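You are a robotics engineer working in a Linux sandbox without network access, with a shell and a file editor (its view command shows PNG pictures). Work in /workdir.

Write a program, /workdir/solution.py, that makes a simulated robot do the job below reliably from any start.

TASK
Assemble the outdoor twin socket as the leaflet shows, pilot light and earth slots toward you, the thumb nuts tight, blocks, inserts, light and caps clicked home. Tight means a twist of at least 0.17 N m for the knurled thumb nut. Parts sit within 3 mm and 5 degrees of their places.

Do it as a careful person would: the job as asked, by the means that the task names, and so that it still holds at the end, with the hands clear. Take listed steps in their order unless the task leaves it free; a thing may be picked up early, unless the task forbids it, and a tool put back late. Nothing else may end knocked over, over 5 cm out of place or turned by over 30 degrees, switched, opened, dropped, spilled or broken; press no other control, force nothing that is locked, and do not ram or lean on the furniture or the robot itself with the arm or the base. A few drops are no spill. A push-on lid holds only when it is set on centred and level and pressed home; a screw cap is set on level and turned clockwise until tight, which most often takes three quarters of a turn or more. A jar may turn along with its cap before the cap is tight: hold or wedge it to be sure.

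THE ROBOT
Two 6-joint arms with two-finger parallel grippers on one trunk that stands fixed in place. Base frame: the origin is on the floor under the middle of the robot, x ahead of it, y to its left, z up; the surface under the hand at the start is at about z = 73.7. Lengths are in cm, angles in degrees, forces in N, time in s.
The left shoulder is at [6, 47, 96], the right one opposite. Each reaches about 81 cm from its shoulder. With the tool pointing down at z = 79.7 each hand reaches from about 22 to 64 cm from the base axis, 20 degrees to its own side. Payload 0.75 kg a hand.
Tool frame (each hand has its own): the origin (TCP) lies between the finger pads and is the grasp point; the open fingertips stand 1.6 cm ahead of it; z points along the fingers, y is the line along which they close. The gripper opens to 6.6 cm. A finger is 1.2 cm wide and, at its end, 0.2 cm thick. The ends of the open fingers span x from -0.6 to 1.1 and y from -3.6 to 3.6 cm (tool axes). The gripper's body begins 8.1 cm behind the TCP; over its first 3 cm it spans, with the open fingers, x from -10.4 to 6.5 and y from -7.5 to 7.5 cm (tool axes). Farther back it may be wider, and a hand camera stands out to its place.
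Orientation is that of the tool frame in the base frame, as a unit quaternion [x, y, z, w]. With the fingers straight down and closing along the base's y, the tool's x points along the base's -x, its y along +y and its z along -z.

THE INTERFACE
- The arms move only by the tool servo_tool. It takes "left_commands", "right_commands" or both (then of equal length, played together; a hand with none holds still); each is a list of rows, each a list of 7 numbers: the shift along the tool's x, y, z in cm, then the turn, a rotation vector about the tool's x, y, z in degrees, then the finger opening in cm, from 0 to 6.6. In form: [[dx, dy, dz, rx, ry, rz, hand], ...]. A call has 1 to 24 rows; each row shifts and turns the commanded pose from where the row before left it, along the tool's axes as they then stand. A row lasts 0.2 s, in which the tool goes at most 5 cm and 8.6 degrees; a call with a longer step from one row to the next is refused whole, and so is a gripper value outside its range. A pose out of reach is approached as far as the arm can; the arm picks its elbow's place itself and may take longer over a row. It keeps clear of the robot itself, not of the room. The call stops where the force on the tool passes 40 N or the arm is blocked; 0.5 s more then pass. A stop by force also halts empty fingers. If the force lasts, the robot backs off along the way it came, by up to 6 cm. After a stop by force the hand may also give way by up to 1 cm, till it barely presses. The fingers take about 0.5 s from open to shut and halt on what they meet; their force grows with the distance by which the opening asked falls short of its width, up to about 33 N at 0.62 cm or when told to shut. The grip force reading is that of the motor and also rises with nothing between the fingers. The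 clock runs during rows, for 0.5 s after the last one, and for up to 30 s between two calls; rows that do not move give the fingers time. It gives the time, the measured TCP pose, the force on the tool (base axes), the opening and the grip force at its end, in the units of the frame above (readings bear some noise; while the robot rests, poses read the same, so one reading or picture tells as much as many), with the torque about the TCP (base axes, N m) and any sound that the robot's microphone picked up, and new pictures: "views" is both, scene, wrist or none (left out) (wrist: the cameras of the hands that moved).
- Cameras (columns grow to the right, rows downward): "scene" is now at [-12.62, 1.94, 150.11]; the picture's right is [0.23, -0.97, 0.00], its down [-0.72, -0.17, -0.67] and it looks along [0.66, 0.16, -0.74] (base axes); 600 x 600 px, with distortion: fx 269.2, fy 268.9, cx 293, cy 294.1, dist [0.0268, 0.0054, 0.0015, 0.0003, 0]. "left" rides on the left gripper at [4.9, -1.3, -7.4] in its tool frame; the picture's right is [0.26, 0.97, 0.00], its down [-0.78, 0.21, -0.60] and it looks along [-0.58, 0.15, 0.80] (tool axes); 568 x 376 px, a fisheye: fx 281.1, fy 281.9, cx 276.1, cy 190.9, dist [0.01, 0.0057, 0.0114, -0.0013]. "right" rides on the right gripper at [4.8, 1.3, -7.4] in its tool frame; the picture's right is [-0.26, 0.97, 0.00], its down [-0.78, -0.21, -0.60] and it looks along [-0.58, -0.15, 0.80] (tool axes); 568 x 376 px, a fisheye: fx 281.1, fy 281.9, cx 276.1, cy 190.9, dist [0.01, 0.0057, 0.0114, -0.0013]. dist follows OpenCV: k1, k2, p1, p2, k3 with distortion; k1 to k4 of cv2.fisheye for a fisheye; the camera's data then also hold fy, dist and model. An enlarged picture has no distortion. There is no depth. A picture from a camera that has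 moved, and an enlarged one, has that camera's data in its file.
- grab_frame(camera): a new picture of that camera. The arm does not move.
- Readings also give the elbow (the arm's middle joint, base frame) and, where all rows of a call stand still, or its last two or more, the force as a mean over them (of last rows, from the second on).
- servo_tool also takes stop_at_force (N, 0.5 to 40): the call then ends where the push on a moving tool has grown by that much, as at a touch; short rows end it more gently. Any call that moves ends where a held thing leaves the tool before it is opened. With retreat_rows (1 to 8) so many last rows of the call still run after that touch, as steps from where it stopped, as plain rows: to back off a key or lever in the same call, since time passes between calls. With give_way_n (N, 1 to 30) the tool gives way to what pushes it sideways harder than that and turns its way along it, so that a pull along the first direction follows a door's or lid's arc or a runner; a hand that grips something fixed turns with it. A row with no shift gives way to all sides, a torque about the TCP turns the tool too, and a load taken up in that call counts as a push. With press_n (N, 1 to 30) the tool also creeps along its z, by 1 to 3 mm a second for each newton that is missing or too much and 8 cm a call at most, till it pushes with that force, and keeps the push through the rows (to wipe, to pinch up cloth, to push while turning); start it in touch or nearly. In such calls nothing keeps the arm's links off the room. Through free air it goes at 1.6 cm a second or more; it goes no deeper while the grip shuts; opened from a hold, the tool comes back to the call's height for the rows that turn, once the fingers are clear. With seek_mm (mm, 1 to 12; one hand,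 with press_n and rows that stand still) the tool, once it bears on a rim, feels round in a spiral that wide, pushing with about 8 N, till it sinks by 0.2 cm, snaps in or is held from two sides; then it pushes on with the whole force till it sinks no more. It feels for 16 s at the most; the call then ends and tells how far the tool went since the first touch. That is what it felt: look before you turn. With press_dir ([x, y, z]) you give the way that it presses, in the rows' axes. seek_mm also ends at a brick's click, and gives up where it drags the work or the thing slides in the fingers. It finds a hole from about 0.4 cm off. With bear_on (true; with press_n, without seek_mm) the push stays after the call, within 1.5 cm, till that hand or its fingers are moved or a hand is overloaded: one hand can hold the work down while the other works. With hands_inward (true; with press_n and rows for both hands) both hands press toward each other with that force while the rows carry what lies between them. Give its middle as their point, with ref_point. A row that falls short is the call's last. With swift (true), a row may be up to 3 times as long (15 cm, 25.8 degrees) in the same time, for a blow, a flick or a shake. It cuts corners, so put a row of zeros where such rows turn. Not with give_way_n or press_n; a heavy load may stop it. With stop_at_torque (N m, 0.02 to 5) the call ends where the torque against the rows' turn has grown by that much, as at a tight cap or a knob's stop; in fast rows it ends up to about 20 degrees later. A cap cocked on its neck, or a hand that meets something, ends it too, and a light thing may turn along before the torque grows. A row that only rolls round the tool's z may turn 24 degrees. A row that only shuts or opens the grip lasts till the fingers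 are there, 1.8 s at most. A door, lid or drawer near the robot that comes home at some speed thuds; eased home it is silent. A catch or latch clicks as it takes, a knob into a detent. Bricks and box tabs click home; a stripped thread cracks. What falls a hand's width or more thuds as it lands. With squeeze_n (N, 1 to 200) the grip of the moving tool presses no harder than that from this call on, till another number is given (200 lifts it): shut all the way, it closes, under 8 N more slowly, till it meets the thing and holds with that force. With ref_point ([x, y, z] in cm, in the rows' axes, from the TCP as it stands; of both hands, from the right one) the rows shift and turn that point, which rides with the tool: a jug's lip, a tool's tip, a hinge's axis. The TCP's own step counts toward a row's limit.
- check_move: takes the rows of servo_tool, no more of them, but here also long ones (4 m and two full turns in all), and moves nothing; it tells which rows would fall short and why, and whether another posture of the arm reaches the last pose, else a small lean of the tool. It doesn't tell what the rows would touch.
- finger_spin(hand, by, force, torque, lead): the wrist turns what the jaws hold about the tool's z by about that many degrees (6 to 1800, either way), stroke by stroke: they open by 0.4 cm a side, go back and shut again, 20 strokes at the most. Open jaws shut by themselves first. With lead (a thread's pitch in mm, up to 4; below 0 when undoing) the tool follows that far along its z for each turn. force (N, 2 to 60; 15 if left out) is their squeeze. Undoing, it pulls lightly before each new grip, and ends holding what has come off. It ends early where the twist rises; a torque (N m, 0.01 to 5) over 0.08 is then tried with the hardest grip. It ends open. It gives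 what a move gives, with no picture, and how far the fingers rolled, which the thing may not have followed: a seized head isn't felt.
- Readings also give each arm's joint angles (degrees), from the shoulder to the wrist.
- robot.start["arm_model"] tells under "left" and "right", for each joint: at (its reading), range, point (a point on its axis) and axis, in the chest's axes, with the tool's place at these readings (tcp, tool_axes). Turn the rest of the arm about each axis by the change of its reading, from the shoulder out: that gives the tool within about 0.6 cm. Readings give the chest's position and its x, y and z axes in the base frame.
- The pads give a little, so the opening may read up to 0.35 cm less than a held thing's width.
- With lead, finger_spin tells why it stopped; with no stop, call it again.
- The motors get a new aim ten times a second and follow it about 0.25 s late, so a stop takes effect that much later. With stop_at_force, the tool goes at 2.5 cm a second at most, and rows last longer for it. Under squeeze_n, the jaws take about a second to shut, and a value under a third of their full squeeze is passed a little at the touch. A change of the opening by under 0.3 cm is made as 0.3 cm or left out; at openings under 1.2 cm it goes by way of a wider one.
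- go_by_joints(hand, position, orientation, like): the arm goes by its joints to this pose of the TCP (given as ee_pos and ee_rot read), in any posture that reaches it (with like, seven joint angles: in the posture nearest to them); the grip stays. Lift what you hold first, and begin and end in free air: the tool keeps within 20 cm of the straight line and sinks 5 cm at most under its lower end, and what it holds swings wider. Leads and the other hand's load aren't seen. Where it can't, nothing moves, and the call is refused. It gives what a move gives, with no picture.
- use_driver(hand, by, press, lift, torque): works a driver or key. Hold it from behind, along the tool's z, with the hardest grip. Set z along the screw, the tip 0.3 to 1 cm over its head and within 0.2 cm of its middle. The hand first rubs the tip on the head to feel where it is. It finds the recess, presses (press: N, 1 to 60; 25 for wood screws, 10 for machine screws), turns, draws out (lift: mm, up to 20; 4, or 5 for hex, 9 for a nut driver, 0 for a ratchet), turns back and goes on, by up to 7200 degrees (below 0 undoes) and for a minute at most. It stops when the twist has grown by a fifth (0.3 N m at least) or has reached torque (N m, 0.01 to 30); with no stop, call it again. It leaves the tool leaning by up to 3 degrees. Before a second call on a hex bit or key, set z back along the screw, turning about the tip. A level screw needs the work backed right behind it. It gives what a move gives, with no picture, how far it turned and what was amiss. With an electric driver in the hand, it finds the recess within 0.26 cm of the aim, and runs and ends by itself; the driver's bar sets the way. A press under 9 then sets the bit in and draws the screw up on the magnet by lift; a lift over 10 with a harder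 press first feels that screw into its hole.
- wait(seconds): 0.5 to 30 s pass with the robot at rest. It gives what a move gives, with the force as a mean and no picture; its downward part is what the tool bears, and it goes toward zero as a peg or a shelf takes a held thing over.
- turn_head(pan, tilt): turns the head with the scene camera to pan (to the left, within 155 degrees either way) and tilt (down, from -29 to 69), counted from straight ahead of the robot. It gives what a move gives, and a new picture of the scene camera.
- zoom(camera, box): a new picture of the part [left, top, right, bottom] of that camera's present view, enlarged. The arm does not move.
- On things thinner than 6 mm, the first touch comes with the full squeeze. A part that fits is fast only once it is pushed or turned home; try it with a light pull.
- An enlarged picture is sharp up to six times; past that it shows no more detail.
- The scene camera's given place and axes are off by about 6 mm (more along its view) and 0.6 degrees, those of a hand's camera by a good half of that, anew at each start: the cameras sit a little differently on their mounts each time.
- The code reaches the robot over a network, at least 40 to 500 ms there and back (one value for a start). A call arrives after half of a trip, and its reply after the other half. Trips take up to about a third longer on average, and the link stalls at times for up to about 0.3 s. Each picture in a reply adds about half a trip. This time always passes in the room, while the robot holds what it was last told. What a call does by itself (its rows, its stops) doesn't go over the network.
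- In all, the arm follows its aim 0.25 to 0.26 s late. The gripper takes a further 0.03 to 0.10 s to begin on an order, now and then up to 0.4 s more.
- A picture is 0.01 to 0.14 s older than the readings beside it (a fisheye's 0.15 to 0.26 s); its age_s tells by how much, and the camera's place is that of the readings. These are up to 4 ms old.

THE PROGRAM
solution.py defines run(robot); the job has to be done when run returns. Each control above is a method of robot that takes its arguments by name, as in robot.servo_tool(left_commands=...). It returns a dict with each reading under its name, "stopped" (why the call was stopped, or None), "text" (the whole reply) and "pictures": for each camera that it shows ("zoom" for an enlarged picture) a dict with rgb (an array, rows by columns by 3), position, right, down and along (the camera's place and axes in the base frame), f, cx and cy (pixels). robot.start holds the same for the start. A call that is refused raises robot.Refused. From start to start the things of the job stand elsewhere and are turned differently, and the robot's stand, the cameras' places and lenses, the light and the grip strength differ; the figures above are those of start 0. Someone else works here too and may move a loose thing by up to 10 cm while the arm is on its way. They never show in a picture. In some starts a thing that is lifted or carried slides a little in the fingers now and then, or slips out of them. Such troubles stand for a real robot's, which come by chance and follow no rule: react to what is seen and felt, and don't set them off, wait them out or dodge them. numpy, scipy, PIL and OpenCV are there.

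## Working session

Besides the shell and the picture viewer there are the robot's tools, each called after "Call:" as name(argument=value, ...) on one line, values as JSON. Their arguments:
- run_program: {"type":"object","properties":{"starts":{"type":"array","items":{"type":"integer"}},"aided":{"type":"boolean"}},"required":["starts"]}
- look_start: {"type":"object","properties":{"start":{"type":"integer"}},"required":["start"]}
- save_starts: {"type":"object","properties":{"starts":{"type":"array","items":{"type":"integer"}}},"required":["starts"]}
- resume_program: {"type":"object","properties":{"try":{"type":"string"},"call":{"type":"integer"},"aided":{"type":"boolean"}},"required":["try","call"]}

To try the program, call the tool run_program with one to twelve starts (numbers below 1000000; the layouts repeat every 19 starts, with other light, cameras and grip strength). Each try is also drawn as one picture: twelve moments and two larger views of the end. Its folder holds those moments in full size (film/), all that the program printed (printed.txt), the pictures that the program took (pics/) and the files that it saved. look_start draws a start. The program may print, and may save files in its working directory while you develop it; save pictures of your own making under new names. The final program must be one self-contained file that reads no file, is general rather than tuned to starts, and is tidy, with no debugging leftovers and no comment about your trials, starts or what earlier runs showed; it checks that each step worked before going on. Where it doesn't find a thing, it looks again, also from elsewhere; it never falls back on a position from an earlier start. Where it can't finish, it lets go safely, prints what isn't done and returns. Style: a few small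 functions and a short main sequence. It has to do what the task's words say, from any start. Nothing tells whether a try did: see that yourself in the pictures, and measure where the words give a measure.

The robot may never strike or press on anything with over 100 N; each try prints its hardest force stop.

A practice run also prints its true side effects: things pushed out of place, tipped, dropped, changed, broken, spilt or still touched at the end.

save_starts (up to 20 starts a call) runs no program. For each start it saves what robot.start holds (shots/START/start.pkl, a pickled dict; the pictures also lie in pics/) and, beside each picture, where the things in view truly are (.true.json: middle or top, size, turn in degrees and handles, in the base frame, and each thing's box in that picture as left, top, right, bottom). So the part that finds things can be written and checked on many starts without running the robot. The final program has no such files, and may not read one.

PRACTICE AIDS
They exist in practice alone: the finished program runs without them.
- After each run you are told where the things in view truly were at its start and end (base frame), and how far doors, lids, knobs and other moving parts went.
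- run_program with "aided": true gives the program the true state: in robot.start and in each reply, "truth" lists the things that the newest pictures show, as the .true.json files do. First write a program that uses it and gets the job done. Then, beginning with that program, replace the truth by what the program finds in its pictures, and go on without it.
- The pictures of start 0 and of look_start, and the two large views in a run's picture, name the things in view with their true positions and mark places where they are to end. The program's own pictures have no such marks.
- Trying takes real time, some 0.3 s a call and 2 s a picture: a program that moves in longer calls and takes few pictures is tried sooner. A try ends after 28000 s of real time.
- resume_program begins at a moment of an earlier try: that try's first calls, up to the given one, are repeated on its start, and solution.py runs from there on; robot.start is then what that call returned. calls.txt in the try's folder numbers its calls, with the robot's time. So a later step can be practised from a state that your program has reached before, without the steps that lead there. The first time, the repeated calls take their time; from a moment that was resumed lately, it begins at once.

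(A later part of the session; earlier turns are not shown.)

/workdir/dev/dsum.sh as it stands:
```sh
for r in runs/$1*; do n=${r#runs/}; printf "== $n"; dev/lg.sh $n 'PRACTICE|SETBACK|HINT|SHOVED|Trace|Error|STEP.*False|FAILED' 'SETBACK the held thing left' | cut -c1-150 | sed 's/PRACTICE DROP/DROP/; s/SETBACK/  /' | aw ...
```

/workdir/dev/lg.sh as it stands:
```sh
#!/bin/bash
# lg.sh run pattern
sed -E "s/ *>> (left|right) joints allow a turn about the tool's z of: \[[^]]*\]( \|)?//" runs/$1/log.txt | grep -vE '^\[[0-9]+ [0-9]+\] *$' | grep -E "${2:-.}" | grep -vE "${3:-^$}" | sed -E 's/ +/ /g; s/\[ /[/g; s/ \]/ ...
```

Call:
run_program(starts=[141,144,145,146], aided=true)

```text
start 141: the program ran to its end; ended at 1647 s after 890 calls; force stops 0; side effects: none; picture: runs/036_start141/film.png
truly, at the start (base frame, cm): orange gasket middle [37.1, 27.8, 75.5], turned -87.0 degrees; blue socket panel middle [52.1, 28.7, 76.3], turned -87.0 degrees; grey cable grommet middle [50.8, -14.3, 75.6], turned 51.0 degrees; grey cable grommet middle [35.1, -35.0, 74.6], turned -71.0 degrees; red terminal block middle [34.0, -22.7, 74.9], turned 153.0 degrees; blue terminal block middle [33.1, -15.4, 74.9], turned -83.0 degrees; green terminal block middle [31.9, -27.9, 74.9], turned 169.0 degrees; knurled thumb nut middle [37.7, 15.9, 74.7], turned 131.0 degrees; knurled thumb nut middle [58.8, 11.7, 74.7], turned 41.0 degrees; knurled thumb nut middle [50.0, -21.6, 74.7], turned -87.0 degrees; knurled thumb nut middle [50.2, -29.4, 74.7], turned -108.0 degrees; cream socket insert middle [57.4, -8.2, 75.8], turned 25.0 degrees; grey weather cap middle [63.0, -26.2, 75.4], turned 25.0 degrees; cream socket insert middle [39.4, -7.7, 75.8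], turned 44.0 degrees; grey weather cap middle [59.6, 0.9, 75.4], turned 22.0 degrees; red pilot light middle [43.9, -30.0, 74.9], turned -15.0 degrees
truly, at the end (base frame, cm): orange gasket middle [48.5, 4.5, 80.1], turned -87.0 degrees; blue socket panel middle [48.5, 4.4, 81.4], turned -86.0 degrees; grey cable grommet middle [48.0, 12.7, 78.3], turned 93.0 degrees; grey cable grommet middle [49.1, -3.9, 78.3], turned 93.0 degrees; red terminal block middle [48.3, 8.8, 75.7], turned -86.0 degrees; blue terminal block middle [48.5, 4.4, 75.7], turned 93.0 degrees; green terminal block middle [48.8, 0.0, 75.7], turned -87.0 degrees; knurled thumb nut middle [37.7, 15.9, 74.7], turned 131.0 degrees; knurled thumb nut middle [51.8, 16.5, 74.7], turned -79.0 degrees; knurled thumb nut middle [50.0, -21.6, 74.7], turned -87.0 degrees; knurled thumb nut middle [50.2, -29.4, 74.7], turned -108.0 degrees; cream socket insert middle [48.7, 1.4, 81.7], turned -86.0 degrees; grey weather cap middle [48.3, 7.4, 82.5], turned 36.0 degrees; cream socket insert middle [48.3, 7.4, 81.7], turned -86.0 degrees; grey weather cap middle [48.7, 1.4, 82.5], turned 68.0 degrees; red pilot light middle [44.9, 4.2, 81.4], turned 18.0 degrees

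start 144: the program ran to its end; ended at 1704 s after 1062 calls; force stops 0; side effects: od lamp on the floor; picture: runs/036_start144/film.png
truly, at the start (base frame, cm): orange gasket middle [43.4, 28.5, 75.8], turned -92.0 degrees; blue socket panel middle [58.4, 27.9, 76.6], turned -92.0 degrees; grey cable grommet middle [65.3, 12.6, 75.9], turned -127.0 degrees; grey cable grommet middle [37.0, -10.2, 75.9], turned 73.0 degrees; red terminal block middle [37.9, -18.3, 75.6], turned -92.0 degrees; blue terminal block middle [34.1, -22.7, 75.2], turned -83.0 degrees; green terminal block middle [34.7, -13.8, 75.2], turned 84.0 degrees; knurled thumb nut middle [66.3, -16.0, 74.0], turned 84.0 degrees; knurled thumb nut middle [43.7, -34.3, 74.0], turned 143.0 degrees; knurled thumb nut middle [49.9, -21.2, 75.0], turned 47.0 degrees; knurled thumb nut middle [51.0, -26.9, 75.0], turned -92.0 degrees; cream socket insert middle [67.7, -33.0, 75.1], turned 50.0 degrees; grey weather cap middle [59.5, -27.7, 75.7], turned -92.0 degrees; cream socket insert middle [45.7, -12.8, 76.1], turned -175.0 degrees; grey weather cap middle [38.5, 15.7, 75.7], turned 92.0 degrees; red pilot light middle [45.3, -29.5, 75.2], turned 71.0 degrees
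truly, at the end (base frame, cm): orange gasket middle [52.4, 4.0, 80.4], turned 87.0 degrees; blue socket panel middle [52.3, 4.2, 81.7], turned -93.0 degrees; grey cable grommet middle [52.7, 12.4, 78.6], turned -93.0 degrees; grey cable grommet middle [52.0, -4.2, 78.6], turned -93.0 degrees; red terminal block middle [52.6, 8.5, 76.0], turned 87.0 degrees; blue terminal block middle [52.4, 4.1, 76.0], turned 87.0 degrees; green terminal block middle [52.2, -0.3, 76.0], turned 87.0 degrees; knurled thumb nut middle [66.3, -16.0, 74.0], turned 84.0 degrees; knurled thumb nut middle [43.7, -34.3, 74.0], turned 143.0 degrees; knurled thumb nut middle [49.9, -21.2, 75.0], turned 47.0 degrees; knurled thumb nut middle [51.0, -26.9, 75.0], turned -92.0 degrees; grey weather cap middle [52.5, 7.2, 82.8], turned -77.0 degrees; cream socket insert middle [52.2, 1.2, 82.0], turned -93.0 degrees; grey weather cap middle [52.2, 1.2, 82.8], turned 32.0 degrees; red pilot light middle [-40.8, -34.7, 0.2], turned -7.0 degrees; white face plate middle [55.8, -66.6, 75.1], turned -92.0 degrees

start 145: the program ran to its end; ended at 2055 s after 1052 calls; force stops 0; side effects: none; picture: runs/036_start145/film.png
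truly, at the start (base frame, cm): orange gasket middle [31.4, 27.4, 75.5], turned -88.0 degrees; blue socket panel middle [46.4, 28.0, 76.3], turned -88.0 degrees; grey cable grommet middle [57.8, -6.1, 75.1], turned 111.0 degrees; grey cable grommet middle [47.7, -9.9, 75.6], turned -25.0 degrees; red terminal block middle [29.6, -30.5, 74.9], turned 101.0 degrees; blue terminal block middle [26.4, -13.5, 74.9], turned 101.0 degrees; green terminal block middle [29.6, -13.7, 75.3], turned -88.0 degrees; knurled thumb nut middle [54.3, 8.2, 74.7], turned -74.0 degrees; knurled thumb nut middle [38.6, -11.4, 74.7], turned 171.0 degrees; knurled thumb nut middle [41.3, -23.1, 74.7], turned 156.0 degrees; knurled thumb nut middle [39.4, -30.3, 74.7], turned 22.0 degrees; cream socket insert middle [53.1, 0.8, 75.8], turned 56.0 degrees; grey weather cap middle [52.6, -21.5, 75.3], turned 141.0 degrees; cream socket insert middle [59.2, -31.5, 74.8], turned 176.0 degrees; grey weather cap middle [29.4, 9.6, 75.3], turned -137.0 degrees; red pilot light middle [35.1, -22.6, 74.9], turned -112.0 degrees
truly, at the end (base frame, cm): orange gasket middle [42.4, 3.8, 80.1], turned 92.0 degrees; blue socket panel middle [42.4, 3.7, 81.4], turned -88.0 degrees; grey cable grommet middle [42.8, -4.5, 78.3], turned -87.0 degrees; red terminal block middle [42.3, 8.2, 75.7], turned -88.0 degrees; blue terminal block middle [42.4, 3.8, 75.7], turned 92.0 degrees; green terminal block middle [42.6, -0.6, 75.7], turned -87.0 degrees; knurled thumb nut middle [54.3, 8.3, 74.7], turned -74.0 degrees; knurled thumb nut middle [38.6, -11.4, 74.7], turned 171.0 degrees; knurled thumb nut middle [41.4, -23.1, 74.7], turned 156.0 degrees; knurled thumb nut middle [39.4, -30.3, 74.7],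 turned 22.0 degrees; cream socket insert middle [42.5, 0.7, 81.7], turned -88.0 degrees; grey weather cap middle [42.3, 6.7, 82.4], turned 88.0 degrees; grey weather cap middle [42.5, 0.7, 82.4], turned 101.0 degrees; red pilot light middle [38.2, -9.4, 75.3], turned 40.0 degrees; white face plate middle [51.7, -66.4, 74.8], turned -88.0 degrees

start 146: the program ran to its end; ended at 1951 s after 1078 calls; force stops 0; side effects: none; picture: runs/036_start146/film.png
truly, at the start (base frame, cm): orange gasket middle [38.0, 24.6, 76.7], turned -86.0 degrees; blue socket panel middle [53.0, 25.6, 77.4], turned -86.0 degrees; grey cable grommet middle [49.4, -14.9, 76.8], turned 155.0 degrees; grey cable grommet middle [43.7, -12.9, 76.8], turned 111.0 degrees; red terminal block middle [35.4, -23.5, 76.0], turned -63.0 degrees; blue terminal block middle [37.6, -33.3, 76.0], turned 117.0 degrees; green terminal block middle [37.1, -19.2, 76.0], turned -108.0 degrees; knurled thumb nut middle [52.7, -41.3, 74.9], turned 121.0 degrees; knurled thumb nut middle [60.5, 5.0, 75.9], turned -80.0 degrees; knurled thumb nut middle [46.9, -33.6, 75.9], turned 123.0 degrees; knurled thumb nut middle [51.7, -27.9, 75.9], turned -89.0 degrees; cream socket insert middle [62.6, -1.1, 76.9], turned -40.0 degrees; grey weather cap middle [62.8, -28.1, 76.5], turned -86.0 degrees; cream socket insert middle [62.8, -15.4, 76.9], turned -101.0 degrees; grey weather cap middle [37.8, -4.4, 76.5], turned 48.0 degrees; red pilot light middle [44.2, -25.7, 76.0], turned 172.0 degrees
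truly, at the end (base frame, cm): orange gasket middle [46.8, 0.1, 81.3], turned 91.0 degrees; blue socket panel middle [46.8, 0.1, 82.5], turned -89.0 degrees; grey cable grommet middle [46.9, -8.3, 79.5], turned 91.0 degrees; grey cable grommet middle [46.8, 8.4, 79.5], turned 91.0 degrees; red terminal block middle [44.2, 5.2, 76.4], turned 79.0 degrees; blue terminal block middle [46.8, 0.1, 76.8], turned 90.0 degrees; green terminal block middle [46.9, -4.3, 76.8], turned -90.0 degrees; knurled thumb nut middle [52.7, -41.3, 74.9], turned 121.0 degrees; knurled thumb nut middle [52.7, 12.1, 75.9], turned -128.0 degrees; knurled thumb nut middle [42.2, -34.5, 75.9], turned 120.0 degrees; knurled thumb nut middle [47.3, -29.1, 75.9], turned -93.0 degrees; cream socket insert middle [46.8, -2.9, 82.8], turned -90.0 degrees; grey weather cap middle [46.8, 3.1, 83.6], turned -88.0 degrees; grey weather cap middle [46.8, -2.9, 83.6], turned -50.0 degrees; red pilot light middle [43.2, 0.0, 82.5], turned -29.0 degrees
```

```bash
cd /workdir; dev/dsum.sh 036 | sed 's/array//g' | cut -c1-110; grep -a 'drawn\|threatened' runs/036*/log.txt | sed 's/np.float64//g; s/array//g; s/runs.036_start//; s/.log.txt//' | sed -E 's/([0-9]\.[0-9])[0-9]+/\1/g' | cut -c1-150
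```

```text
== 036_start141
[237 486] DROP red block row 6 of 16
[500 956] DROP insert row 6 of 16
[532 998]    it is not where it was 
[601 1134] DROP insert row 14 of 20
[621 1163]    it is not where it was 
[680 1269] DROP light row 9 of 18
[763 1413] DROP cap row 6 of 19
[847 1571] DROP cap row 4 of 15
== 036_start144
[180 329] DROP red block row 6 of 10
[208 357]    it is not where it was 
[500 827] DROP insert row 4 of 12
[533 862]    it is not where it was 
[634 1026] DROP insert row 6 of 10
[666 1061]    it is not where it was 
[777 1256] DROP light row 0 of 3
[868 1405]    it is not where it was 
[877 1412] STEP 13 light False
[878 1412] FAILED truth [(([-91. , -42.7, -75.1]), -7.0, 90)]
[892 1440] DROP cap row 11 of 14
[922 1474]    it is not where it was 
[973 1564] SHOVED 0.52 0.63 [0.06 0.05 -0.01 0.41 -0.15 0.08]
[1019 1638] DROP cap row 0 of 10
== 036_start145
[201 437] DROP red block row 12 of 17
[231 482]    it is not where it was 
[444 889]    stopped in row 18 (left hand): the held thing left the tool; the commanded pose is now the measur
[467 925]    it is not where it was 
[565 1107] DROP insert row 7 of 17
[671 1328] DROP insert row 0 of 3
[702 1371]    it is not where it was 
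[798 1563] DROP light row 7 of 15
[895 1756] STEP 13 light False
[897 1761] FAILED truth [(([-3.9, -12.1, 1.8]), 40.0, 180)]
[911 1792] DROP cap row 14 of 18
[940 1834]    it is not where it was 
[1011 1975] DROP cap row 1 of 14
== 036_start146
[358 740] DROP red block row 10 of 14
[465 934]    it is not where it was 
[482 942] STEP 1 red block False
[483 942] FAILED truth [(([-2.1, 4.6, 0.8]), 80.0, 90)]
[685 1298] DROP insert row 0 of 1
[705 1324]    it is not in its seat 
[761 1416] DROP insert row 7 of 12
[846 1563] DROP light row 12 of 23
[865 1591]    it is not where it was 
[935 1711] DROP cap row 15 of 19
[964 1747]    it is not where it was 
[1040 1887] DROP cap row 1 of 15
141:[58 132] threatened [('nut', ([10.7 ,  6.7 ,  0.6]), (2.7)), ('cap', ([11.0, -4.1,  1.2]), (13.3))] [(2.6), (13.2), (1.1), (0.3)]
141:[84 193] threatened [('cap', ([11.0, -4.1,  1.2]), (13.3))] [(0.3), (13.2), (1.1), (0.3)]
141:[107 248] threatened [] [(0.3), (1.1), (0.3)]
144:[66 140] threatened [] [(4.9)]
145:[78 204] threatened [('insert', ([10.6 , -3.4,  1.7]), (2.0))] [(1.0), (2.0), (0.3), (2.3)]
145:[98 245] threatened [] [(1.0), (0.4), (0.3), (2.3)]
146:[75 169] threatened [('nut', ([11.0,  2.9,  0.6]), (12.1))] [(12.0), (16.5)]
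146:[116 247] threatened [] [(16.5), (15.5)]
146:[125 282] drawn [-3.5 -1.0 -0.  ] [13.3  7.8 -7.7]
146:[204 454] threatened [('nut', ([10.9,  2.6,  0.6]), (10.6)), ('insert', ([12.8, -3.2,  1.6]), (5.3))] [(10.6), (5.2)]
146:[225 500] threatened [('nut', ([10.9,  2.6,  0.6]), (10.6))] [(10.6), (0.4)]
146:[249 555] threatened [] [(0.6), (0.4)]
```

```bash
cd /workdir; ls; wc -l src/*.py; cat dev/final.sh; cat dev/build.sh; cat src/k_main.py
```

```text
dev
pics
runs
shots
solution.py
src
start0
  168 src/a_geom.py
   31 src/b_kin.py
  189 src/c_view.py
  265 src/d_models.py
  147 src/e_find.py
  165 src/f_arm.py
  226 src/g_plan.py
  277 src/h_bench.py
  167 src/i_act.py
  106 src/j_nut.py
  243 src/k_main.py
 1984 total
#!/bin/bash
# the finished program: no development lines
cd /workdir; cat src/*.py | grep -v '# DEV$' > solution.py; python -c "exec(open('/workdir/solution.py').read())"; wc solution.py
#!/bin/bash
# build.sh STOP  -> dev build
cd /workdir; (cat src/*.py dev/hooks.py; echo "STOP = ${1:-16}"; cat ${2:-dev/e14.py}) > solution.py; python -c "exec(open('/workdir/solution.py').read())"


# ---------------------------------------------------------------- the job

def fetch(bench, part, goals):
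    """Takes a part so that it can go to one of the goals; gives the hold and that goal."""
    for _ in range(5):
        bench.confirm(part)
        plan = plan_moves(bench.arms, bench.relief(part), part, goals)
        reach_for(bench, part, plan)
        hold = Hold(bench, part, plan)
        best = np.argmin(plan.costs + hold.costs_at(plan.poses).clip(0, 12) / 2)
        log('place', best, len(goals), plan.costs[best], untwist(plan.poses[best]), hold.arm.joints_at(plan.poses[best] @ hold.grasp).round())  # DEV
        if best < len(goals):
            return hold, goals[best]
        hold.put_down(plan.poses[best])
    raise Setback('no grasp takes it to its place')


def set_aside(bench, part):
    """Moves a part to a near place where one arm gets at it well, off the patch that both arms share."""
    far = reaches(bench.arms)
    penalties = (far - 59).clip(0) / 2 + norm(PLACES - part.middle, axis=1) / 8 + 2 * (far.max(0) < 62)
    goals = free_poses(bench.relief(), part.kind, HEADINGS @ part.kind.stops[0], [*penalties] * 2)
    if not len(goals):
        raise Setback('there is no room for it')
    hold, pose = fetch(bench, part, goals)
    hold.put_down(pose)


def take_cost(bench, part, steps_done=(), without=()):
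    things = bench.things(part, *without) + [(step.kind.shape, step.goal) for step in steps_done]
    return takes(bench.arms, Relief(things), part)[0].min()


def make_room(bench, part):
    """Sets aside a neighbour if the hands hardly get at a part for it."""
    near = [other for other in bench.loose() if other.kind.radius < 5 and norm(other.middle - part.middle) < 9]
    if take_cost(bench, part) > take_cost(bench, part, without=near) + 7:
        easiest = min(near, key=lambda other: take_cost(bench, other) + norm(other.middle - part.middle))
        log('make room', easiest.kind.name, easiest.middle)  # DEV
        if easiest is not part:
            set_aside(bench, easiest)


def get_rid_of(bench, hold):
    """Puts down what is in the fingers and not yet in its seat, if it can where it lay before; tells whether that came off."""
    part, arm = hold.part, hold.arm
    with contextlib.suppress(*TROUBLE):
        poses = np.r_[[hold.origin], stops_for(bench.arms, bench.relief(part), part)]
        for _ in range(3 * (hold.has_it() and not hold.seated)):
            costs = hold.costs_at(poses) + sum(20 * (norm((poses - spot)[:, :2, 3], axis=1) < 6) for spot in hold.spots)
            costs[0] -= 3
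            with contextlib.suppress(Blocked):
                arm.slide(shift(3 * Z) @ arm.pose)
                hold.put_down(poses[costs.argmin()])
                return True
    with contextlib.suppress(*TROUBLE):
        hold.let_go()
    return False


def recover(bench):
    """After a setback: frees and lifts the hands, and sees what has moved."""
    if bench.hold:
        part = bench.hold.part
        part.dropped, bench.hold = not get_rid_of(bench, bench.hold), None
    for arm in bench.arms:
        with contextlib.suppress(*TROUBLE):
            if not arm.resting:
                arm.grip(max(arm.opening, arm.width + PLAY * (arm.opening == 0)))
                arm.slide(above(arm.pose, 3))
    with contextlib.suppress(*TROUBLE):
        bench.take_stock()


def at_the_back(bench):
    """The loose parts behind and beside the box, each with the cost of taking it if it lay there alone."""
    parts = [part for part in bench.loose() if norm(part.middle) < 20 and part.middle[0] > 0]
    return {part: take_cost(bench, part, without=bench.parts) for part in parts}


def clear_the_back(bench, most):
    """Brings forward the parts that are hard to get at, or will be as the socket grows, up to this cost."""
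    before = {step.kind: STEPS[:k] for k, step in enumerate(STEPS)}
    for _ in range(9):
        threatened = [p for p, cost in at_the_back(bench).items() if cost < most and take_cost(bench, p, before[p.kind]) > 5]
        log('threatened', [(p.kind.name, p.middle, round(take_cost(bench, p), 1)) for p in threatened], list(at_the_back(bench).values()))  # DEV
        if not threatened:
            return
        try:
            easiest = min(threatened, key=lambda part: take_cost(bench, part))
            make_room(bench, easiest)
            set_aside(bench, easiest)
        except Setback:
            log('SETBACK', traceback.format_exc().split(':')[-1].strip())  # DEV
            recover(bench)


def go_over(bench, ways, opening):
    """Brings a hand over the easiest of these poses of the fingertips; gives that arm and its tool pose."""
    relief, tools = bench.relief(), ways.reshape(-1, 4, 4) @ DOWN @ shift(-TIP)
    costs = np.array([hold_costs(arm, relief, tools, np.array([opening - PLAY])) for arm in bench.arms])
    which, best = np.unravel_index(costs.argmin(), costs.shape)
    arm, tool = bench.arms[which], tools[best]
    if np.isinf(costs.min()):
        raise Setback('the fingers do not get at it')
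    log('go over', costs.min(1))  # DEV
    bench.use(arm)
    arm.opening, arm.clicked = opening, False
    travel(arm, relief, arm.joints_at(above(tool, 2)))
    return arm, tool


def push_home(bench, part, most):
    """Presses on the top of a seated part with the fingertips; gives the arm."""
    kind = part.kind
    spots = carry(part.pose, kind.height * Z[None] if kind.radius < 5 else rect(4.65, 5.6, min(kind.height, PLATE)))
    ways = turn(Z, np.arange(0, 360, 20))[:, None, None] @ turn(Y, np.arange(0, 46, 5))[:, None] @ HEADINGS[::2]
    arm, tool = go_over(bench, shift(spots[spots[:, 2].argmax()] + .9 * Z) @ ways, .6)
    bench.sight_box(arm, arm.look(part.middle, 8))
    settle(arm, tool, TIP, (.15, .15, .3))
    arm.slide(above(tool, -.9), .1, trust=0)
    press(arm, bench.box, TIP, most)
    empty_seat = carry(arm.pose, [TIP])[0, 2] < 2
    arm.slide(above(tool, 3))
    arm.grip(OPEN)
    if empty_seat:
        bench.lose(part)
        raise Setback('it is not in its seat')
    part.clicked = arm.clicked
    return arm


def bring(bench, part, step):
    """Takes a loose part to its seat and presses it in; gives the arm."""
    make_room(bench, part)
    hold, goal = fetch(bench, part, step.goal @ part.kind.twins)
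    if part.kind is NUT:
        start_nut(hold, goal, step.entry)
    else:
        hold.insert(goal, step.entry)
        press(hold.arm, bench.box, inv(hold.grasp)[:3, 3] if step.clicks else TIP, 29 if step.clicks else 10)
    hold.let_go()
    return hold.arm


def finish(bench, arm, part, step):
    """Makes sure that a seated part is home: tight, clicked or level. What bears three hard pushes has clicked unheard."""
    for pushes in itertools.count():
        off = bench.inspect(arm, part, step)
        if off is None:
            raise Setback('it is not in its seat')
        if part.kind is NUT:
            return tighten(bench, part, step)
        if part.clicked and step.clicks or pushes >= 3 * step.clicks and off[2] < .25 and norm(off[3:5]) < 4:
            return
        if pushes == 4:
            part.stuck = not part.stuck      # it is taken out again after every other such attempt
            raise Setback('it does not go home')
        arm = push_home(bench, part, 34 if step.clicks else 14 + 4 * pushes)


def carry_out(bench, listed):
    """Does one step of the leaflet, from where an earlier attempt has left the part."""
    step = listed._replace(goal=bench.box @ listed.goal)
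    part, arm = bench.nearest(step.kind, step.goal), None
    if part.at_box and not part.stuck:
        for looker, _ in itertools.islice(bench.close_ups(part.middle, 13 + step.kind.radius, 8), 1):
            arm = None if bench.inspect(looker, part, step) is None else looker
    finish(bench, arm or bring(bench, part, step), part, step)
    part.pose, part.fitted = step.goal, True


def too_far(bench):
    """Whether the arms hardly get down to one of the seats in the box, or to a part behind it."""
    for k, step in enumerate(STEPS[:len(SEATS)]):
        relief = Relief(bench.things() + [(done.kind.shape, done.goal) for done in STEPS[:k]])
        log('seat costs', [goal_costs(arm, relief, step.kind, step.goal[None]).min().round(1) for arm in bench.arms])  # DEV
        if all(goal_costs(arm, relief, step.kind, step.goal[None]).min() > 7 for arm in bench.arms):
            return True
    return any(cost >= HARD for cost in at_the_back(bench).values())


def draw_nearer(bench):
    """Takes the mat by one of the box's end stops and draws it about 3 cm toward the robot."""
    ways = turn(X, np.arange(-60, 61, 4))[:, None] @ turn(Z, [90, 270])
    arm, tool = go_over(bench, np.array([shift(0, a * 9.3, .3) @ ways for a in SIGNS]), 6.)
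    bench.sight_box(arm, arm.look(carry(tool, [TIP])[0], 10))
    settle(arm, tool, TIP, (.25, .25, .2))
    arm.grip(0)
    if abs(arm.width - 5) > .4:
        raise Setback('the fingers have missed the stop')
    with contextlib.suppress(Setback):
        arm.slide(shift(-5 * X) @ tool, .1, trust=0)
    log('drawn', (arm.pose - tool)[:3, 3], arm.force)  # DEV
    arm.release(6.)
    bench.use(None)


def get_bearings(bench):
    """Finds the parts that the head sees, calibrates the arms, and looks for the other parts with the hands."""
    bench.survey()
    for arm in bench.arms:
        bench.calibrate(arm)
    bench.search(KIT, EVERYWHERE[1:])


def persist(bench, action, *details):
    """Does something, trying anew after setbacks; tells whether it is done."""
    for arm in bench.arms:
        arm.tried.clear()
    for _ in range(10):
        try:
            action(bench, *details)
            return True
        except TROUBLE as why:
            log('SETBACK', why, '' if isinstance(why, Setback) else traceback.format_exc())  # DEV
            trouble = why
            recover(bench)
    print(f'Giving up: {trouble}.')
    return False


def prepare(bench, most):
    return persist(bench, Bench.find_jig) and persist(bench, get_bearings) and persist(bench, clear_the_back, most)


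def get_ready(bench):
    """Finds everything and brings it within easy reach, if need be by drawing the mat nearer."""
    ready = prepare(bench, HARD)
    if ready and too_far(bench):
        persist(bench, draw_nearer)
        return prepare(bench, np.inf)
    return ready


def run(robot):
    bench = Bench(robot)
    ready = get_ready(bench)
    left = list(itertools.dropwhile(lambda step: ready and persist(bench, carry_out, step), STEPS))
    persist(bench, Bench.use, None)
    print('Not done: ' + ', '.join(step.kind.name for step in left) if left else 'The socket is assembled.')
```

```bash
cd /workdir; cat src/d_models.py src/e_find.py
```

```text
# ---------------------------------------------------------------- the kit, in the frame of the box

BOX_TOP, STUD_TOP, FLOOR, RAILS, TABLE = 5.8, 7.53, .41, 1.2, -1.
PLATE, BOSS_TOP, FLANGE, COLLAR, DECK = .8, 1.98, 2.46, 1.14, 7.1
STUDS = [(a * 4.1, b * 7.6) for a, b in ((-1, 1), (1, -1), (1, 1), (-1, -1))]
SEATS = {'blue': 0., 'red': 4.4, 'green': -4.4}
BOSSES, LIGHT_HOLE, STAND = [(0, -3), (0, 3)], (-3.6, 0), (-6, -29)
MAT = np.array([(-19.3, -35.8), (13.2, 35.8)])
TIP = np.array([.32, 0, 1.6])
DOWN, HEADINGS = turn(Y, 180), turn(Z, np.arange(0, 360, 15))


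def box_shape():
    s = Shape(.45)
    s.brick((-5, 5), (-8.5, 8.5), (0, FLOOR))
    for a in SIGNS:
        s.brick((a * 5, a * 4.69), (-8.5, 8.5), (FLOOR, BOX_TOP))
        s.brick((-1.24, 1.24), (a * 8.5, a * 8.19), (FLOOR, 3.))
        for b in SIGNS:
            s.brick((a * 1.24, a * 4.69), (b * 8.5, b * 8.19), (FLOOR, BOX_TOP))
            s.brick((a * 3.19, a * 4.69), (b * 6.69, b * 8.19), (FLOOR, BOX_TOP))
    s.fuse()
    s.edges = s.edges[s.edges[:, 2] > np.where(abs(s.edges[:, 0]) < 1.3, 2.9, BOX_TOP - .01)]
    for stud in STUDS:
        s.drum(.235, BOX_TOP, STUD_TOP, stud)
    for y in SEATS.values():
        s.loop(rect(1.155, 1.66, 1.12, (0, y)))
        s.loop(rect(.745, 1.24, FLOOR + .02, (0, y)))
        s.circle(.79, FLOOR + .02, (2.295, y))
        for a in SIGNS:
            s.brick((a * 1.155, a * .95), (y - 1.66, y + 1.66), (FLOOR, 1.12), False)
            s.brick((-1.155, 1.155), (y + a * 1.66, y + a * 1.45), (FLOOR, 1.12), False)
    return s


def jig_shape():
    """The mat with the box's stops, the rails and the light's stand."""
    s = Shape(.7)
    s.brick(*MAT.T, (TABLE, 0), False)
    s.loop(rect(*np.ptp(MAT, axis=0) / 2, 0, MAT.mean(0)))
    s.brick(STAND[0] + 1.5 * np.array(SIGNS), STAND[1] + 1.5 * np.array(SIGNS), (0, 1.2))
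    for a in SIGNS:
        s.brick((-16.45, 11.5), (24 + a * 5.3, 24 + a * 6.3), (0, 1.12))
        s.brick((-2.5, 2.5), (a * 8.6, a * 9.8), (0, 1.13))
        for b in SIGNS:
            s.brick((a * 5.08, a * 6.3), (b * 5.4, b * 8.2), (0, 1.13))
    return s


def back_shape():
    """The corner behind the rails, which the hands keep out of."""
    s = Shape(1)
    s.brick((15.5, 45), (13, 60), (TABLE, 10), False)
    return s


def body_shape():
    """The plate that carries the arms, in the base frame, with the margin that the robot keeps from it."""
    s = Shape(1)
    s.brick((-10, 18.2), (-62, 62), (80, 84.7), False)
    return s


def leaflet_shape():
    s = Shape(1)
    s.hull(rect(8, 22.3, 0, (7.4, 0)), rect(.5, 22.3, 26.5, (15, 0)))
    return s


def block_shape():
    s = Shape(.15)
    s.brick((-.8, .8), (-1.3, 1.3), (.1, 2.37))
    s.hull(rect(.7, 1.2), rect(.8, 1.3, .1))
    s.loop(rect(.8, 1.3, 2.04))
    for y in (-.835, 0, .835):
        s.circle(.35, 2.4, (0, y))
        s.circle(.28, 2.4, (0, y))
        for a, radius in itertools.product(SIGNS, (.177, .254)):
            s.circle(radius, 0, pose=shift(a * .8, y, 1.3) @ turn(Y, 90))
    return s


def grommet_shape():
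    s = Shape(.15)
    for a in SIGNS:
        s.prism([(a * .185, .15), (a * .335, 0), (a * .55, 0), (a * .55, 3.08), (a * .185, 3.08)], 1.6)
    s.brick((-.185, .185), (-1.2, 1.2), (.3, 3.08))
    s.fuse()
    return s


def gasket_shape():
    s = Shape(.35)
    for a in SIGNS:
        s.brick((a * 4.99, a * 4.3), (-6.7, 6.7), (0, .5))
        s.brick((-3.2, 3.2), (a * 8.48, a * 7.8), (0, .5))
        for b in SIGNS:
            s.brick((a * 4.99, a * 3.2), (b * 8.48, b * 6.7), (0, .5))
    s.fuse()
    for stud in STUDS:
        s.circle(.293, .5, stud)
    return s


def panel_shape():
    s, rims = Shape(.3), [rect(5, 8.49), rect(5, 8.49, PLATE - .16), rect(4.84, 8.33, PLATE)]
    s.hull(*rims)
    for rim in rims:
        s.loop(rim)
    for stud in STUDS:
        s.circle(.3, PLATE, stud)
    for x, y in BOSSES:
        s.drum(2.4, PLATE, BOSS_TOP - .12, (x, y), rims=[0])
        s.circle(2.38, BOSS_TOP, (x, y))
        s.loop(rect(1.39, 1.71, BOSS_TOP, (x, y)))
        for a in SIGNS:
            s.line((-1.39, y + a * 1.6, BOSS_TOP - .12), (1.39, y + a * 1.6, BOSS_TOP - .12))
    for radius in (1.045, .82, .606):
        s.circle(radius, PLATE + .02, LIGHT_HOLE)
    return s


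def nut_shape():
    s = Shape(.13)
    s.drum(1.06, .4, 1.28)
    s.drum(.6, 0, .4)
    s.circle(.28, 1.3)
    s.circle(.28, 0)
    return s


def insert_shape():
    s = Shape(.2)
    s.drum(2.3, FLANGE, 3.38)
    s.brick((-1.4, 1.4), (-1.6, 1.6), (.16, FLANGE))
    s.hull(rect(1.24, 1.44), rect(1.4, 1.6, .16))
    s.step = .1
    s.loop(rect(.375, .105, 3.38, (-.57, 0)))
    for a in SIGNS:
        s.loop(carry(shift(.57, a * .7, 3.38) @ turn(Z, -30 * a), rect(.385, .105)))
        for y in (-.86, 0, .86):
            s.circle(.22, 0, pose=shift(a * 1.4, y, .82) @ turn(Y, 90))
    return s


def light_shape():
    s = Shape(.1)
    s.drum(.495, .12, COLLAR)
    s.drum(.8, COLLAR, 1.6)
    s.drum(.735, 1.6, 2.2)
    s.hull(ring(.395), ring(.495, .12))
    s.hull(ring(.735, 2.2), ring(.54, 2.45), ring(.1, 2.58))
    return s


def cap_shape():
    s = Shape(.3)
    s.drum(2.83, 0, 2.45)
    s.hull(ring(2.83, 2.45), ring(2.745, 2.55))
    for radius, z in ((2.745, 2.55), (2.83, 1.53), (2.83, 2.19)):
        s.circle(radius, z)
    return s


def finger_section(opening, depth):
    """Corners of both fingers, this far behind their ends."""
    xs, ys = (.82 + .198 * depth, -.175 - .356 * depth), (.098 * depth, .17 + .443 * min(depth, 5.8))
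    return np.array([[(xs[i], a * (opening / 2 + ys[k]), TIP[2] - depth) for i, k in ((0, 0), (1, 0), (1, 1), (0, 1))]
                     for a in SIGNS])


@functools.cache
def fingers_shape(opening):
    s = Shape(.15)
    for a, end, middle, root in zip(SIGNS, *(finger_section(opening, depth) for depth in (0, 4.9, 7.5))):
        s.hull(end, middle)
        s.hull(middle, root)
        s.brick((-2.6, 3.), (a * (opening / 2 + .55), a * (opening / 2 + 2.75)), (-5.8, -4.5), False)
        s.loop(end)
        for k in range(3):
            s.line(end[k - 1], middle[k - 1])
    return s


@functools.cache
def hand_points(side, opening):
    """Points on the fingers, and on the hand's rail, camera, bracket and wrist."""
    sections = np.concatenate([finger_section(opening, depth) for depth in (0, .5, 1, 1.6, 2.3, 3, 3.8, 4.6, 5.4, 6.2, 7)])
    fingers = np.concatenate([sections, (sections[:, :2] + sections[:, :1:-1]) / 2, sections[:, 2:].mean(1, keepdims=True)], 1)
    bulges = [(2.65, a * (opening / 2 + y), -5.3) for a in SIGNS for y in (.6, 2.7)]
    camera = turn(Z, -15 if side == 'left' else 15) @ shift(5.05, 0, -7.4) @ turn(Y, -37)
    body = [*((a * (2.8 - .14 * abs(y)), y, -7.7) for a in (-1, 0, 1) for y in np.linspace(-7.5, 7.5, 11)),
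            *carry(camera, [*rect(.75, .75, -.3), *rect(.75, .75, -1.8)]),
            *((x, y, z) for x, z in ((-6.3, -11.5), (-8.1, -10.6), (-9.9, -9.8), (-11, -12.3)) for y in (-2.3, -.8, .8, 2.3)),
            *ring(3.4, -13, n=8), *ring(3.6, -17, n=8), *ring(4.5, -22, n=8)]
    return np.r_[fingers.reshape(-1, 3), bulges], np.array(body)


class Kind:
    """A sort of part: how it looks, how it can lie and where it can be pinched.

    A pinch is a frame whose y is the closing line, with the part's width along it.
    The part is the same at `folds` headings, and may be laid down on so many `sides`."""

    def __init__(self, name, shape, colour, rests, pinches, folds, sides, swing=180, painted_above=-1, stands=True, field=0):
        self.name, self.shape, self.colour = name, shape, colour
        self.twins = turn(Z, np.arange(folds) * 360 / folds)
        self.points = np.r_[np.vstack(shape.corners), shape.edges[::3, :3]]
        self.painted = self.points[self.points[:, 2] > painted_above]
        self.middle = (self.points.min(0) + self.points.max(0)) / 2
        self.radius, self.height = norm(self.points - self.middle, axis=1).max(), self.points[:, 2].max()
        self.lookalikes = shift(self.middle) @ [turn(axis, a) for axis in (X, Z) for a in (90, 180, 270)] @ shift(-self.middle)
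        self.field = field or self.radius + 3      # the radius that a close-up of it takes in
        self.attitudes = np.concatenate([turn(Z, np.arange(0, 360 / (1 if tilt % 180 else folds), 15)) @ turn(axis, tilt)
                                         for axis, tilt in [(Y, 0)] + rests])
        lying = [turn(Y, 90) @ turn(Z, 360 * k / sides) for k in range(sides)]
        self.stops = np.concatenate([HEADINGS[::2] @ way for way in [np.eye(4)] * stands + lying])
        tilts = np.arange(-swing, swing + 1, 6 if len(pinches) > 9 else 3)
        swings = (turn(Y, tilts)[:, None] @ turn(Z, [0, 180]) @ DOWN @ shift(-TIP)).reshape(-1, 4, 4)
        self.grasps = np.concatenate([frame @ swings for frame, _ in pinches])
        upward = self.grasps[:, 2, 2:3]      # from the side and from below the fingers go in deeper
        self.grasps[:, :3, 3] += (.25 * (1 - upward ** 2) ** 2 + .25 * upward.clip(0) ** 8) * self.grasps[:, :3, 2]
        self.widths = np.repeat([width for _, width in pinches], len(swings))


def across(z, *widths, centre=(0, 0)):
    """Pinches at height z, evenly spread round the part's axis."""
    return [(shift(*centre, z) @ turn(Z, 180 * k / len(widths)), width) for k, width in enumerate(widths)]


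def endwise(length):
    return [(shift(length / 2 * Z) @ turn(X, 90), length)]


BOX, JIG, LEAFLET, BACK, BODY = box_shape(), jig_shape(), leaflet_shape(), back_shape(), body_shape()
BOX_ON_JIG = Shape(JIG.step).add(BOX).add(JIG)
ANY_FACE = [(Y, 90), (X, 90), (Y, 180)]
LEANING = [(a * X + b * Y, 20) for a in range(-1, 2) for b in range(-2, 3) if a or b]
# A colour is a hue, its tolerance, the least and the greatest saturation, and the share of the part that has it.
BLOCKS = {name: Kind(f'{name} block', block_shape(), (hue, 18, .35, 1, .65), ANY_FACE, across(1.35, 2.6, 1.6), 2, 2)
          for name, hue in (('red', 350), ('blue', 197), ('green', 154))}
GROMMET = Kind('grommet', grommet_shape(), (0, 360, 0, .3, .7), ANY_FACE, across(2., 3.2, 1.1), 2, 2)
GASKET = Kind('gasket', gasket_shape(), (15, 15, .4, 1, .8), LEANING[:7],
              [(shift(x, y, -.05) @ turn(Z, 90 * (abs(x) > 4)), .7) for a in SIGNS for x, y in ((a * 4.65, 0), (0, a * 8.15))], 2, 0, 42)
PANEL = Kind('panel', panel_shape(), (236, 14, .4, 1, .4), LEANING,
             across(1.15, 2.7) + [pinch for boss in BOSSES for pinch in across(1.25, *[4.9] * 8, centre=boss)[2:6]], 1, 0, 27)
NUT = Kind('nut', nut_shape(), (43, 21, .35, 1, .6), [(Y, 90), (Y, 180)], across(.65, *[2.2] * 12) + endwise(1.3), 24, 4, field=7)
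INSERT = Kind('insert', insert_shape(), (0, 360, 0, .45, .7), [(Y, 68), (Y, -68), (X, 73), (X, -73), (Y, 180)],
              across(2.72, *[4.6] * 12), 1, 4)
LIGHT = Kind('light', light_shape(), (0, 16, .45, 1, .5), [(Y, 90)], across(1.65, *[1.55] * 12) + endwise(2.55), 24, 4,
             painted_above=1.59, stands=False)
CAP = Kind('cap', cap_shape(), (0, 360, 0, .3, .7), [(Y, 90), (Y, 180)], across(1.3, *[5.7] * 12), 24, 4)

# A step puts a part at its goal; the part first meets its seat when it is `entry` above that.
Step = collections.namedtuple('Step', 'kind goal entry clicks')
STEPS = [*(Step(BLOCKS[colour], shift(0, y, FLOOR), .71, True) for colour, y in SEATS.items()),
         *(Step(GROMMET, shift(0, a * 8.345, 2.7) @ turn(Z, 90), 3.1, False) for a in SIGNS),
         Step(GASKET, shift(0, 0, BOX_TOP), STUD_TOP - BOX_TOP, False),
         Step(PANEL, shift(0, 0, DECK - PLATE), STUD_TOP - DECK + PLATE, False),
         *(Step(NUT, shift(*stud, DECK), .52, False) for stud in STUDS),
         *(Step(INSERT, shift(*boss, DECK - PLATE + BOSS_TOP - FLANGE), FLANGE, True) for boss in BOSSES),
         Step(LIGHT, shift(*LIGHT_HOLE, DECK - COLLAR), COLLAR, True),
         *(Step(CAP, shift(*boss, DECK + .04), 2.15, True) for boss in BOSSES)]


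# ---------------------------------------------------------------- finding loose parts

GASKET_CORE = np.vstack(np.linspace(rect(4.65, 8.14, .25), np.roll(rect(4.65, 8.14, .25), 1, 0), 9, endpoint=False))


def levels(*points):
    """The heights at which a part may rest at these places."""
    heights = set()
    for x, y, _ in points:
        if abs(x) < 5 and abs(y) < 8.5:
            heights |= {FLOOR, BOX_TOP, DECK, DECK - PLATE + BOSS_TOP}
        elif (abs((x, y) - MAT.mean(0)) < np.ptp(MAT, axis=0) / 2 + .3).all():
            heights |= {0., RAILS * (abs(y - 24) < 6.3)}
        else:
            heights |= {TABLE}
    return sorted(heights)


def middle_of(kind, pose):
    return carry(pose, [kind.middle])[..., 0, :]


def foot_of(kind, pose):
    """The place under the middle of a part, level with its lowest point."""
    return np.r_[middle_of(kind, pose)[:2], carry(pose, kind.points)[:, 2].min()]


def laid(kind, attitude, place):
    """Pose(s) of a part in this attitude with its middle over a place and its lowest point level with it."""
    pose = attitude.copy()
    pose[..., :3, 3] += place - middle_of(kind, pose)
    pose[..., 2, 3] += place[2] - carry(pose, kind.points)[..., 2].min(-1)
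    return pose


def leeway(kind, pose, sigmas):
    """Covariance for a part that may be off by these deviations about its middle, along the axes of the jig."""
    return doubt(sigmas, inv(pose) @ shift(middle_of(kind, pose)))


def colour_probes(view, kind, pose):
    """Pixels that should have the part's colour (weights above zero) and pixels that should not."""
    if kind is GASKET:
        return view.project(carry(pose, GASKET_CORE)), np.full(len(GASKET_CORE), 1 / len(GASKET_CORE) / kind.colour[4])
    rim = view.project(carry(pose, kind.painted))
    rim = rim[np.argmax(rim @ ring(1, n=12)[:, :2].T, 0)]
    rim = np.r_[rim, (rim + np.roll(rim, 1, 0)) / 2][::2]
    pixels = np.concatenate([rim.mean(0) + share * (rim - rim.mean(0)) for share in (.45, .8, 1.4)])
    return pixels, np.repeat([.5, .5, -1. * (kind.colour[2] > 0)], len(rim)) / len(rim) / kind.colour[4]


def weigh(view, kind, fit):
    """The fit, scored by how much of the picture speaks for it."""
    pixels, weights = colour_probes(view, kind, fit.pose)
    columns, rows = np.clip(pixels, 0, view.size - 1).astype(int).T
    shown = view.shows(view.on_plane(pixels, middle_of(kind, fit.pose)[2]))
    tinted = np.clip(np.where(shown, view.likeness(kind.colour)[rows, columns], .5 * (weights > 0)) @ weights, 0, 1)
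    score = (fit.score * tinted - .2) * np.sqrt(fit.count / len(kind.shape.edges))
    return fit._replace(score=score - .02 * (fit.pose[2, 2] < -.7))


def grooved(view, pose):
    """Whether a groove shows on what should be a grommet's top, its only plain edge."""
    spots = carry(pose, [(x, y, GROMMET.height) for y in np.linspace(-.9, .9, 9) for x in np.linspace(-.42, .42, 15)])
    if angle(pose[:3, 2], view.pose[:3, 3] - spots[0]) > 75 or view.shows(spots).mean() < .95:
        return False
    columns, rows = np.clip(view.project(spots), 0, view.size - 1).astype(int).T
    profile = np.median(view.tone[rows, columns].mean(1).reshape(9, -1), 0)
    return np.ptp(profile) > .14 * (profile.mean() + 20)


def seat_fit(view, kind, guess):
    """Fits a loose part near the guess, lying flat unless the picture shows it propped up."""
    fit = lambda pose, sigmas: weigh(view, kind, view.locate(kind.shape, pose, leeway(kind, pose, sigmas), 300))
    foot, ray = foot_of(kind, guess), view.pose[:3, 3] - middle_of(kind, guess)
    rises = [z - foot[2] for z in levels(*foot + ring(1, n=4)) if abs(z - foot[2]) < 1.5] or [0]
    play = max(.3, kind.radius / 14)
    resting = max((fit(shift(ray * rise / ray[2]) @ guess, (play, play, .12, .5, .5, 6)) for rise in rises),
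                  key=lambda way: way.score - .02 * norm(way.pose[:3, 3] - guess[:3, 3]))
    propped = fit(resting.pose, (play, play, play, 10, 10, 6))
    if propped.score > resting.score + .05 and propped.proof > 1.1 * resting.proof:
        return propped._replace(score=propped.score - .05)
    return resting


def rough_matches(view, kind, place, radius):
    """Slides the outline of each way that the part can lie over the picture; gives the best scores and poses."""
    scale = max(22 / kind.radius, 5)
    centre, n = place + kind.middle[2] * Z, int(radius * scale)
    top = view.from_above(centre, radius + 2 * kind.radius, scale)
    tint = top.likeness(kind.colour)
    if tint.sum() < 100:
        return []
    grid = (np.indices((48, 48))[::-1].reshape(2, -1).T + .5) * top.size / 48
    shown = cv2.resize(view.shows(top.on_plane(grid, centre[2] + .5)).reshape(48, 48).astype(np.float32), top.size)
    shown = cv2.erode(shown, np.ones((3, 3)))
    edges, found = (top.edge_map(3) / np.float32(255) - .25) * shown, []
    window = lambda image, u, v: image[v - n:v + n:2, u - n:u + n:2]
    whole = lambda pixels: np.clip(pixels + .5, n, top.size - n).astype(int)
    for pose in laid(kind, kind.attitudes, place):
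        points, along, _ = top.visible(kind.shape, pose)
        pick = np.linspace(0, len(points) - 1, 60).astype(int)
        pixels, normals, _ = top.trace(pose, points[pick], along[pick])
        score = np.mean([window(edges[k], *at) for k, at in zip(direction_bins(normals), whole(pixels))], 0)
        probes, weights = colour_probes(top, kind, pose)
        tinted = np.tensordot(weights, [window(tint, *at) for at in whole(probes)], 1)
        score *= np.sqrt(len(points) / len(kind.shape.edges)) * tinted.clip(0, 1)
        for _ in range(3):
            v, u = np.unravel_index(score.argmax(), score.shape)
            found.append((score[v, u], shift((n - 2 * u) / scale, (2 * v - n) / scale, 0) @ pose))
            score[max(v - 8, 0):v + 9, max(u - 8, 0):u + 9] = 0
    return found


def same_place(kind, a, b):
    return norm(middle_of(kind, a) - middle_of(kind, b)) < kind.radius


def same_attitude(kind, a, b, within):
    return norm(untwist(inv(a) @ b @ kind.twins)[:, 3:], axis=1).min() < within


def spot(kind, sights, places, ways):
    """Fits at the likeliest places within these (view, place, radius), in several ways at each; the best first."""
    rough = [(score, pose, view) for view, place, radius in sights for score, pose in rough_matches(view, kind, place, radius)]
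    groups = []
    for score, pose, view in sorted(rough, key=lambda match: -match[0]):
        group = next((g for g in groups if same_place(kind, pose, g[0][1])), None)
        if group is None and len(groups) < places and score > .05:
            groups.append([(view, pose)])
        elif group and len(group) < ways and not any(same_attitude(kind, pose, other, 25) for _, other in group):
            group.append((view, pose))
    return sorted((seat_fit(view, kind, pose) for group in groups for view, pose in group), key=lambda fit: -fit.score)


def find_leaflet(view):
    """Pose of the leaflet: its foot and sides are a step from dark to bright."""
    poses = twist([(x, y, TABLE, 0, 0, yaw) for x in np.arange(14, 30, .4) for y in range(-22, 4) for yaw in range(-14, 15)])
    bright, step = view.tone.mean(2), 0
    for a in SIGNS:
        foot = [(.15 * a, y, .4 * a) for y in range(-20, 21, 2)]
        sides = [(.58 * z, b * (21 - .7 * a), z) for b in SIGNS for z in range(1, 7)]
        u, v = np.moveaxis(np.clip(view.project(carry(poses, foot + sides)), 0, view.size - 1).astype(int), -1, 0)
        step = step + a * bright[v, u] * (1 if a > 0 else 1.15)
    return poses[step.clip(-10, 30).sum(1).argmax()]
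```

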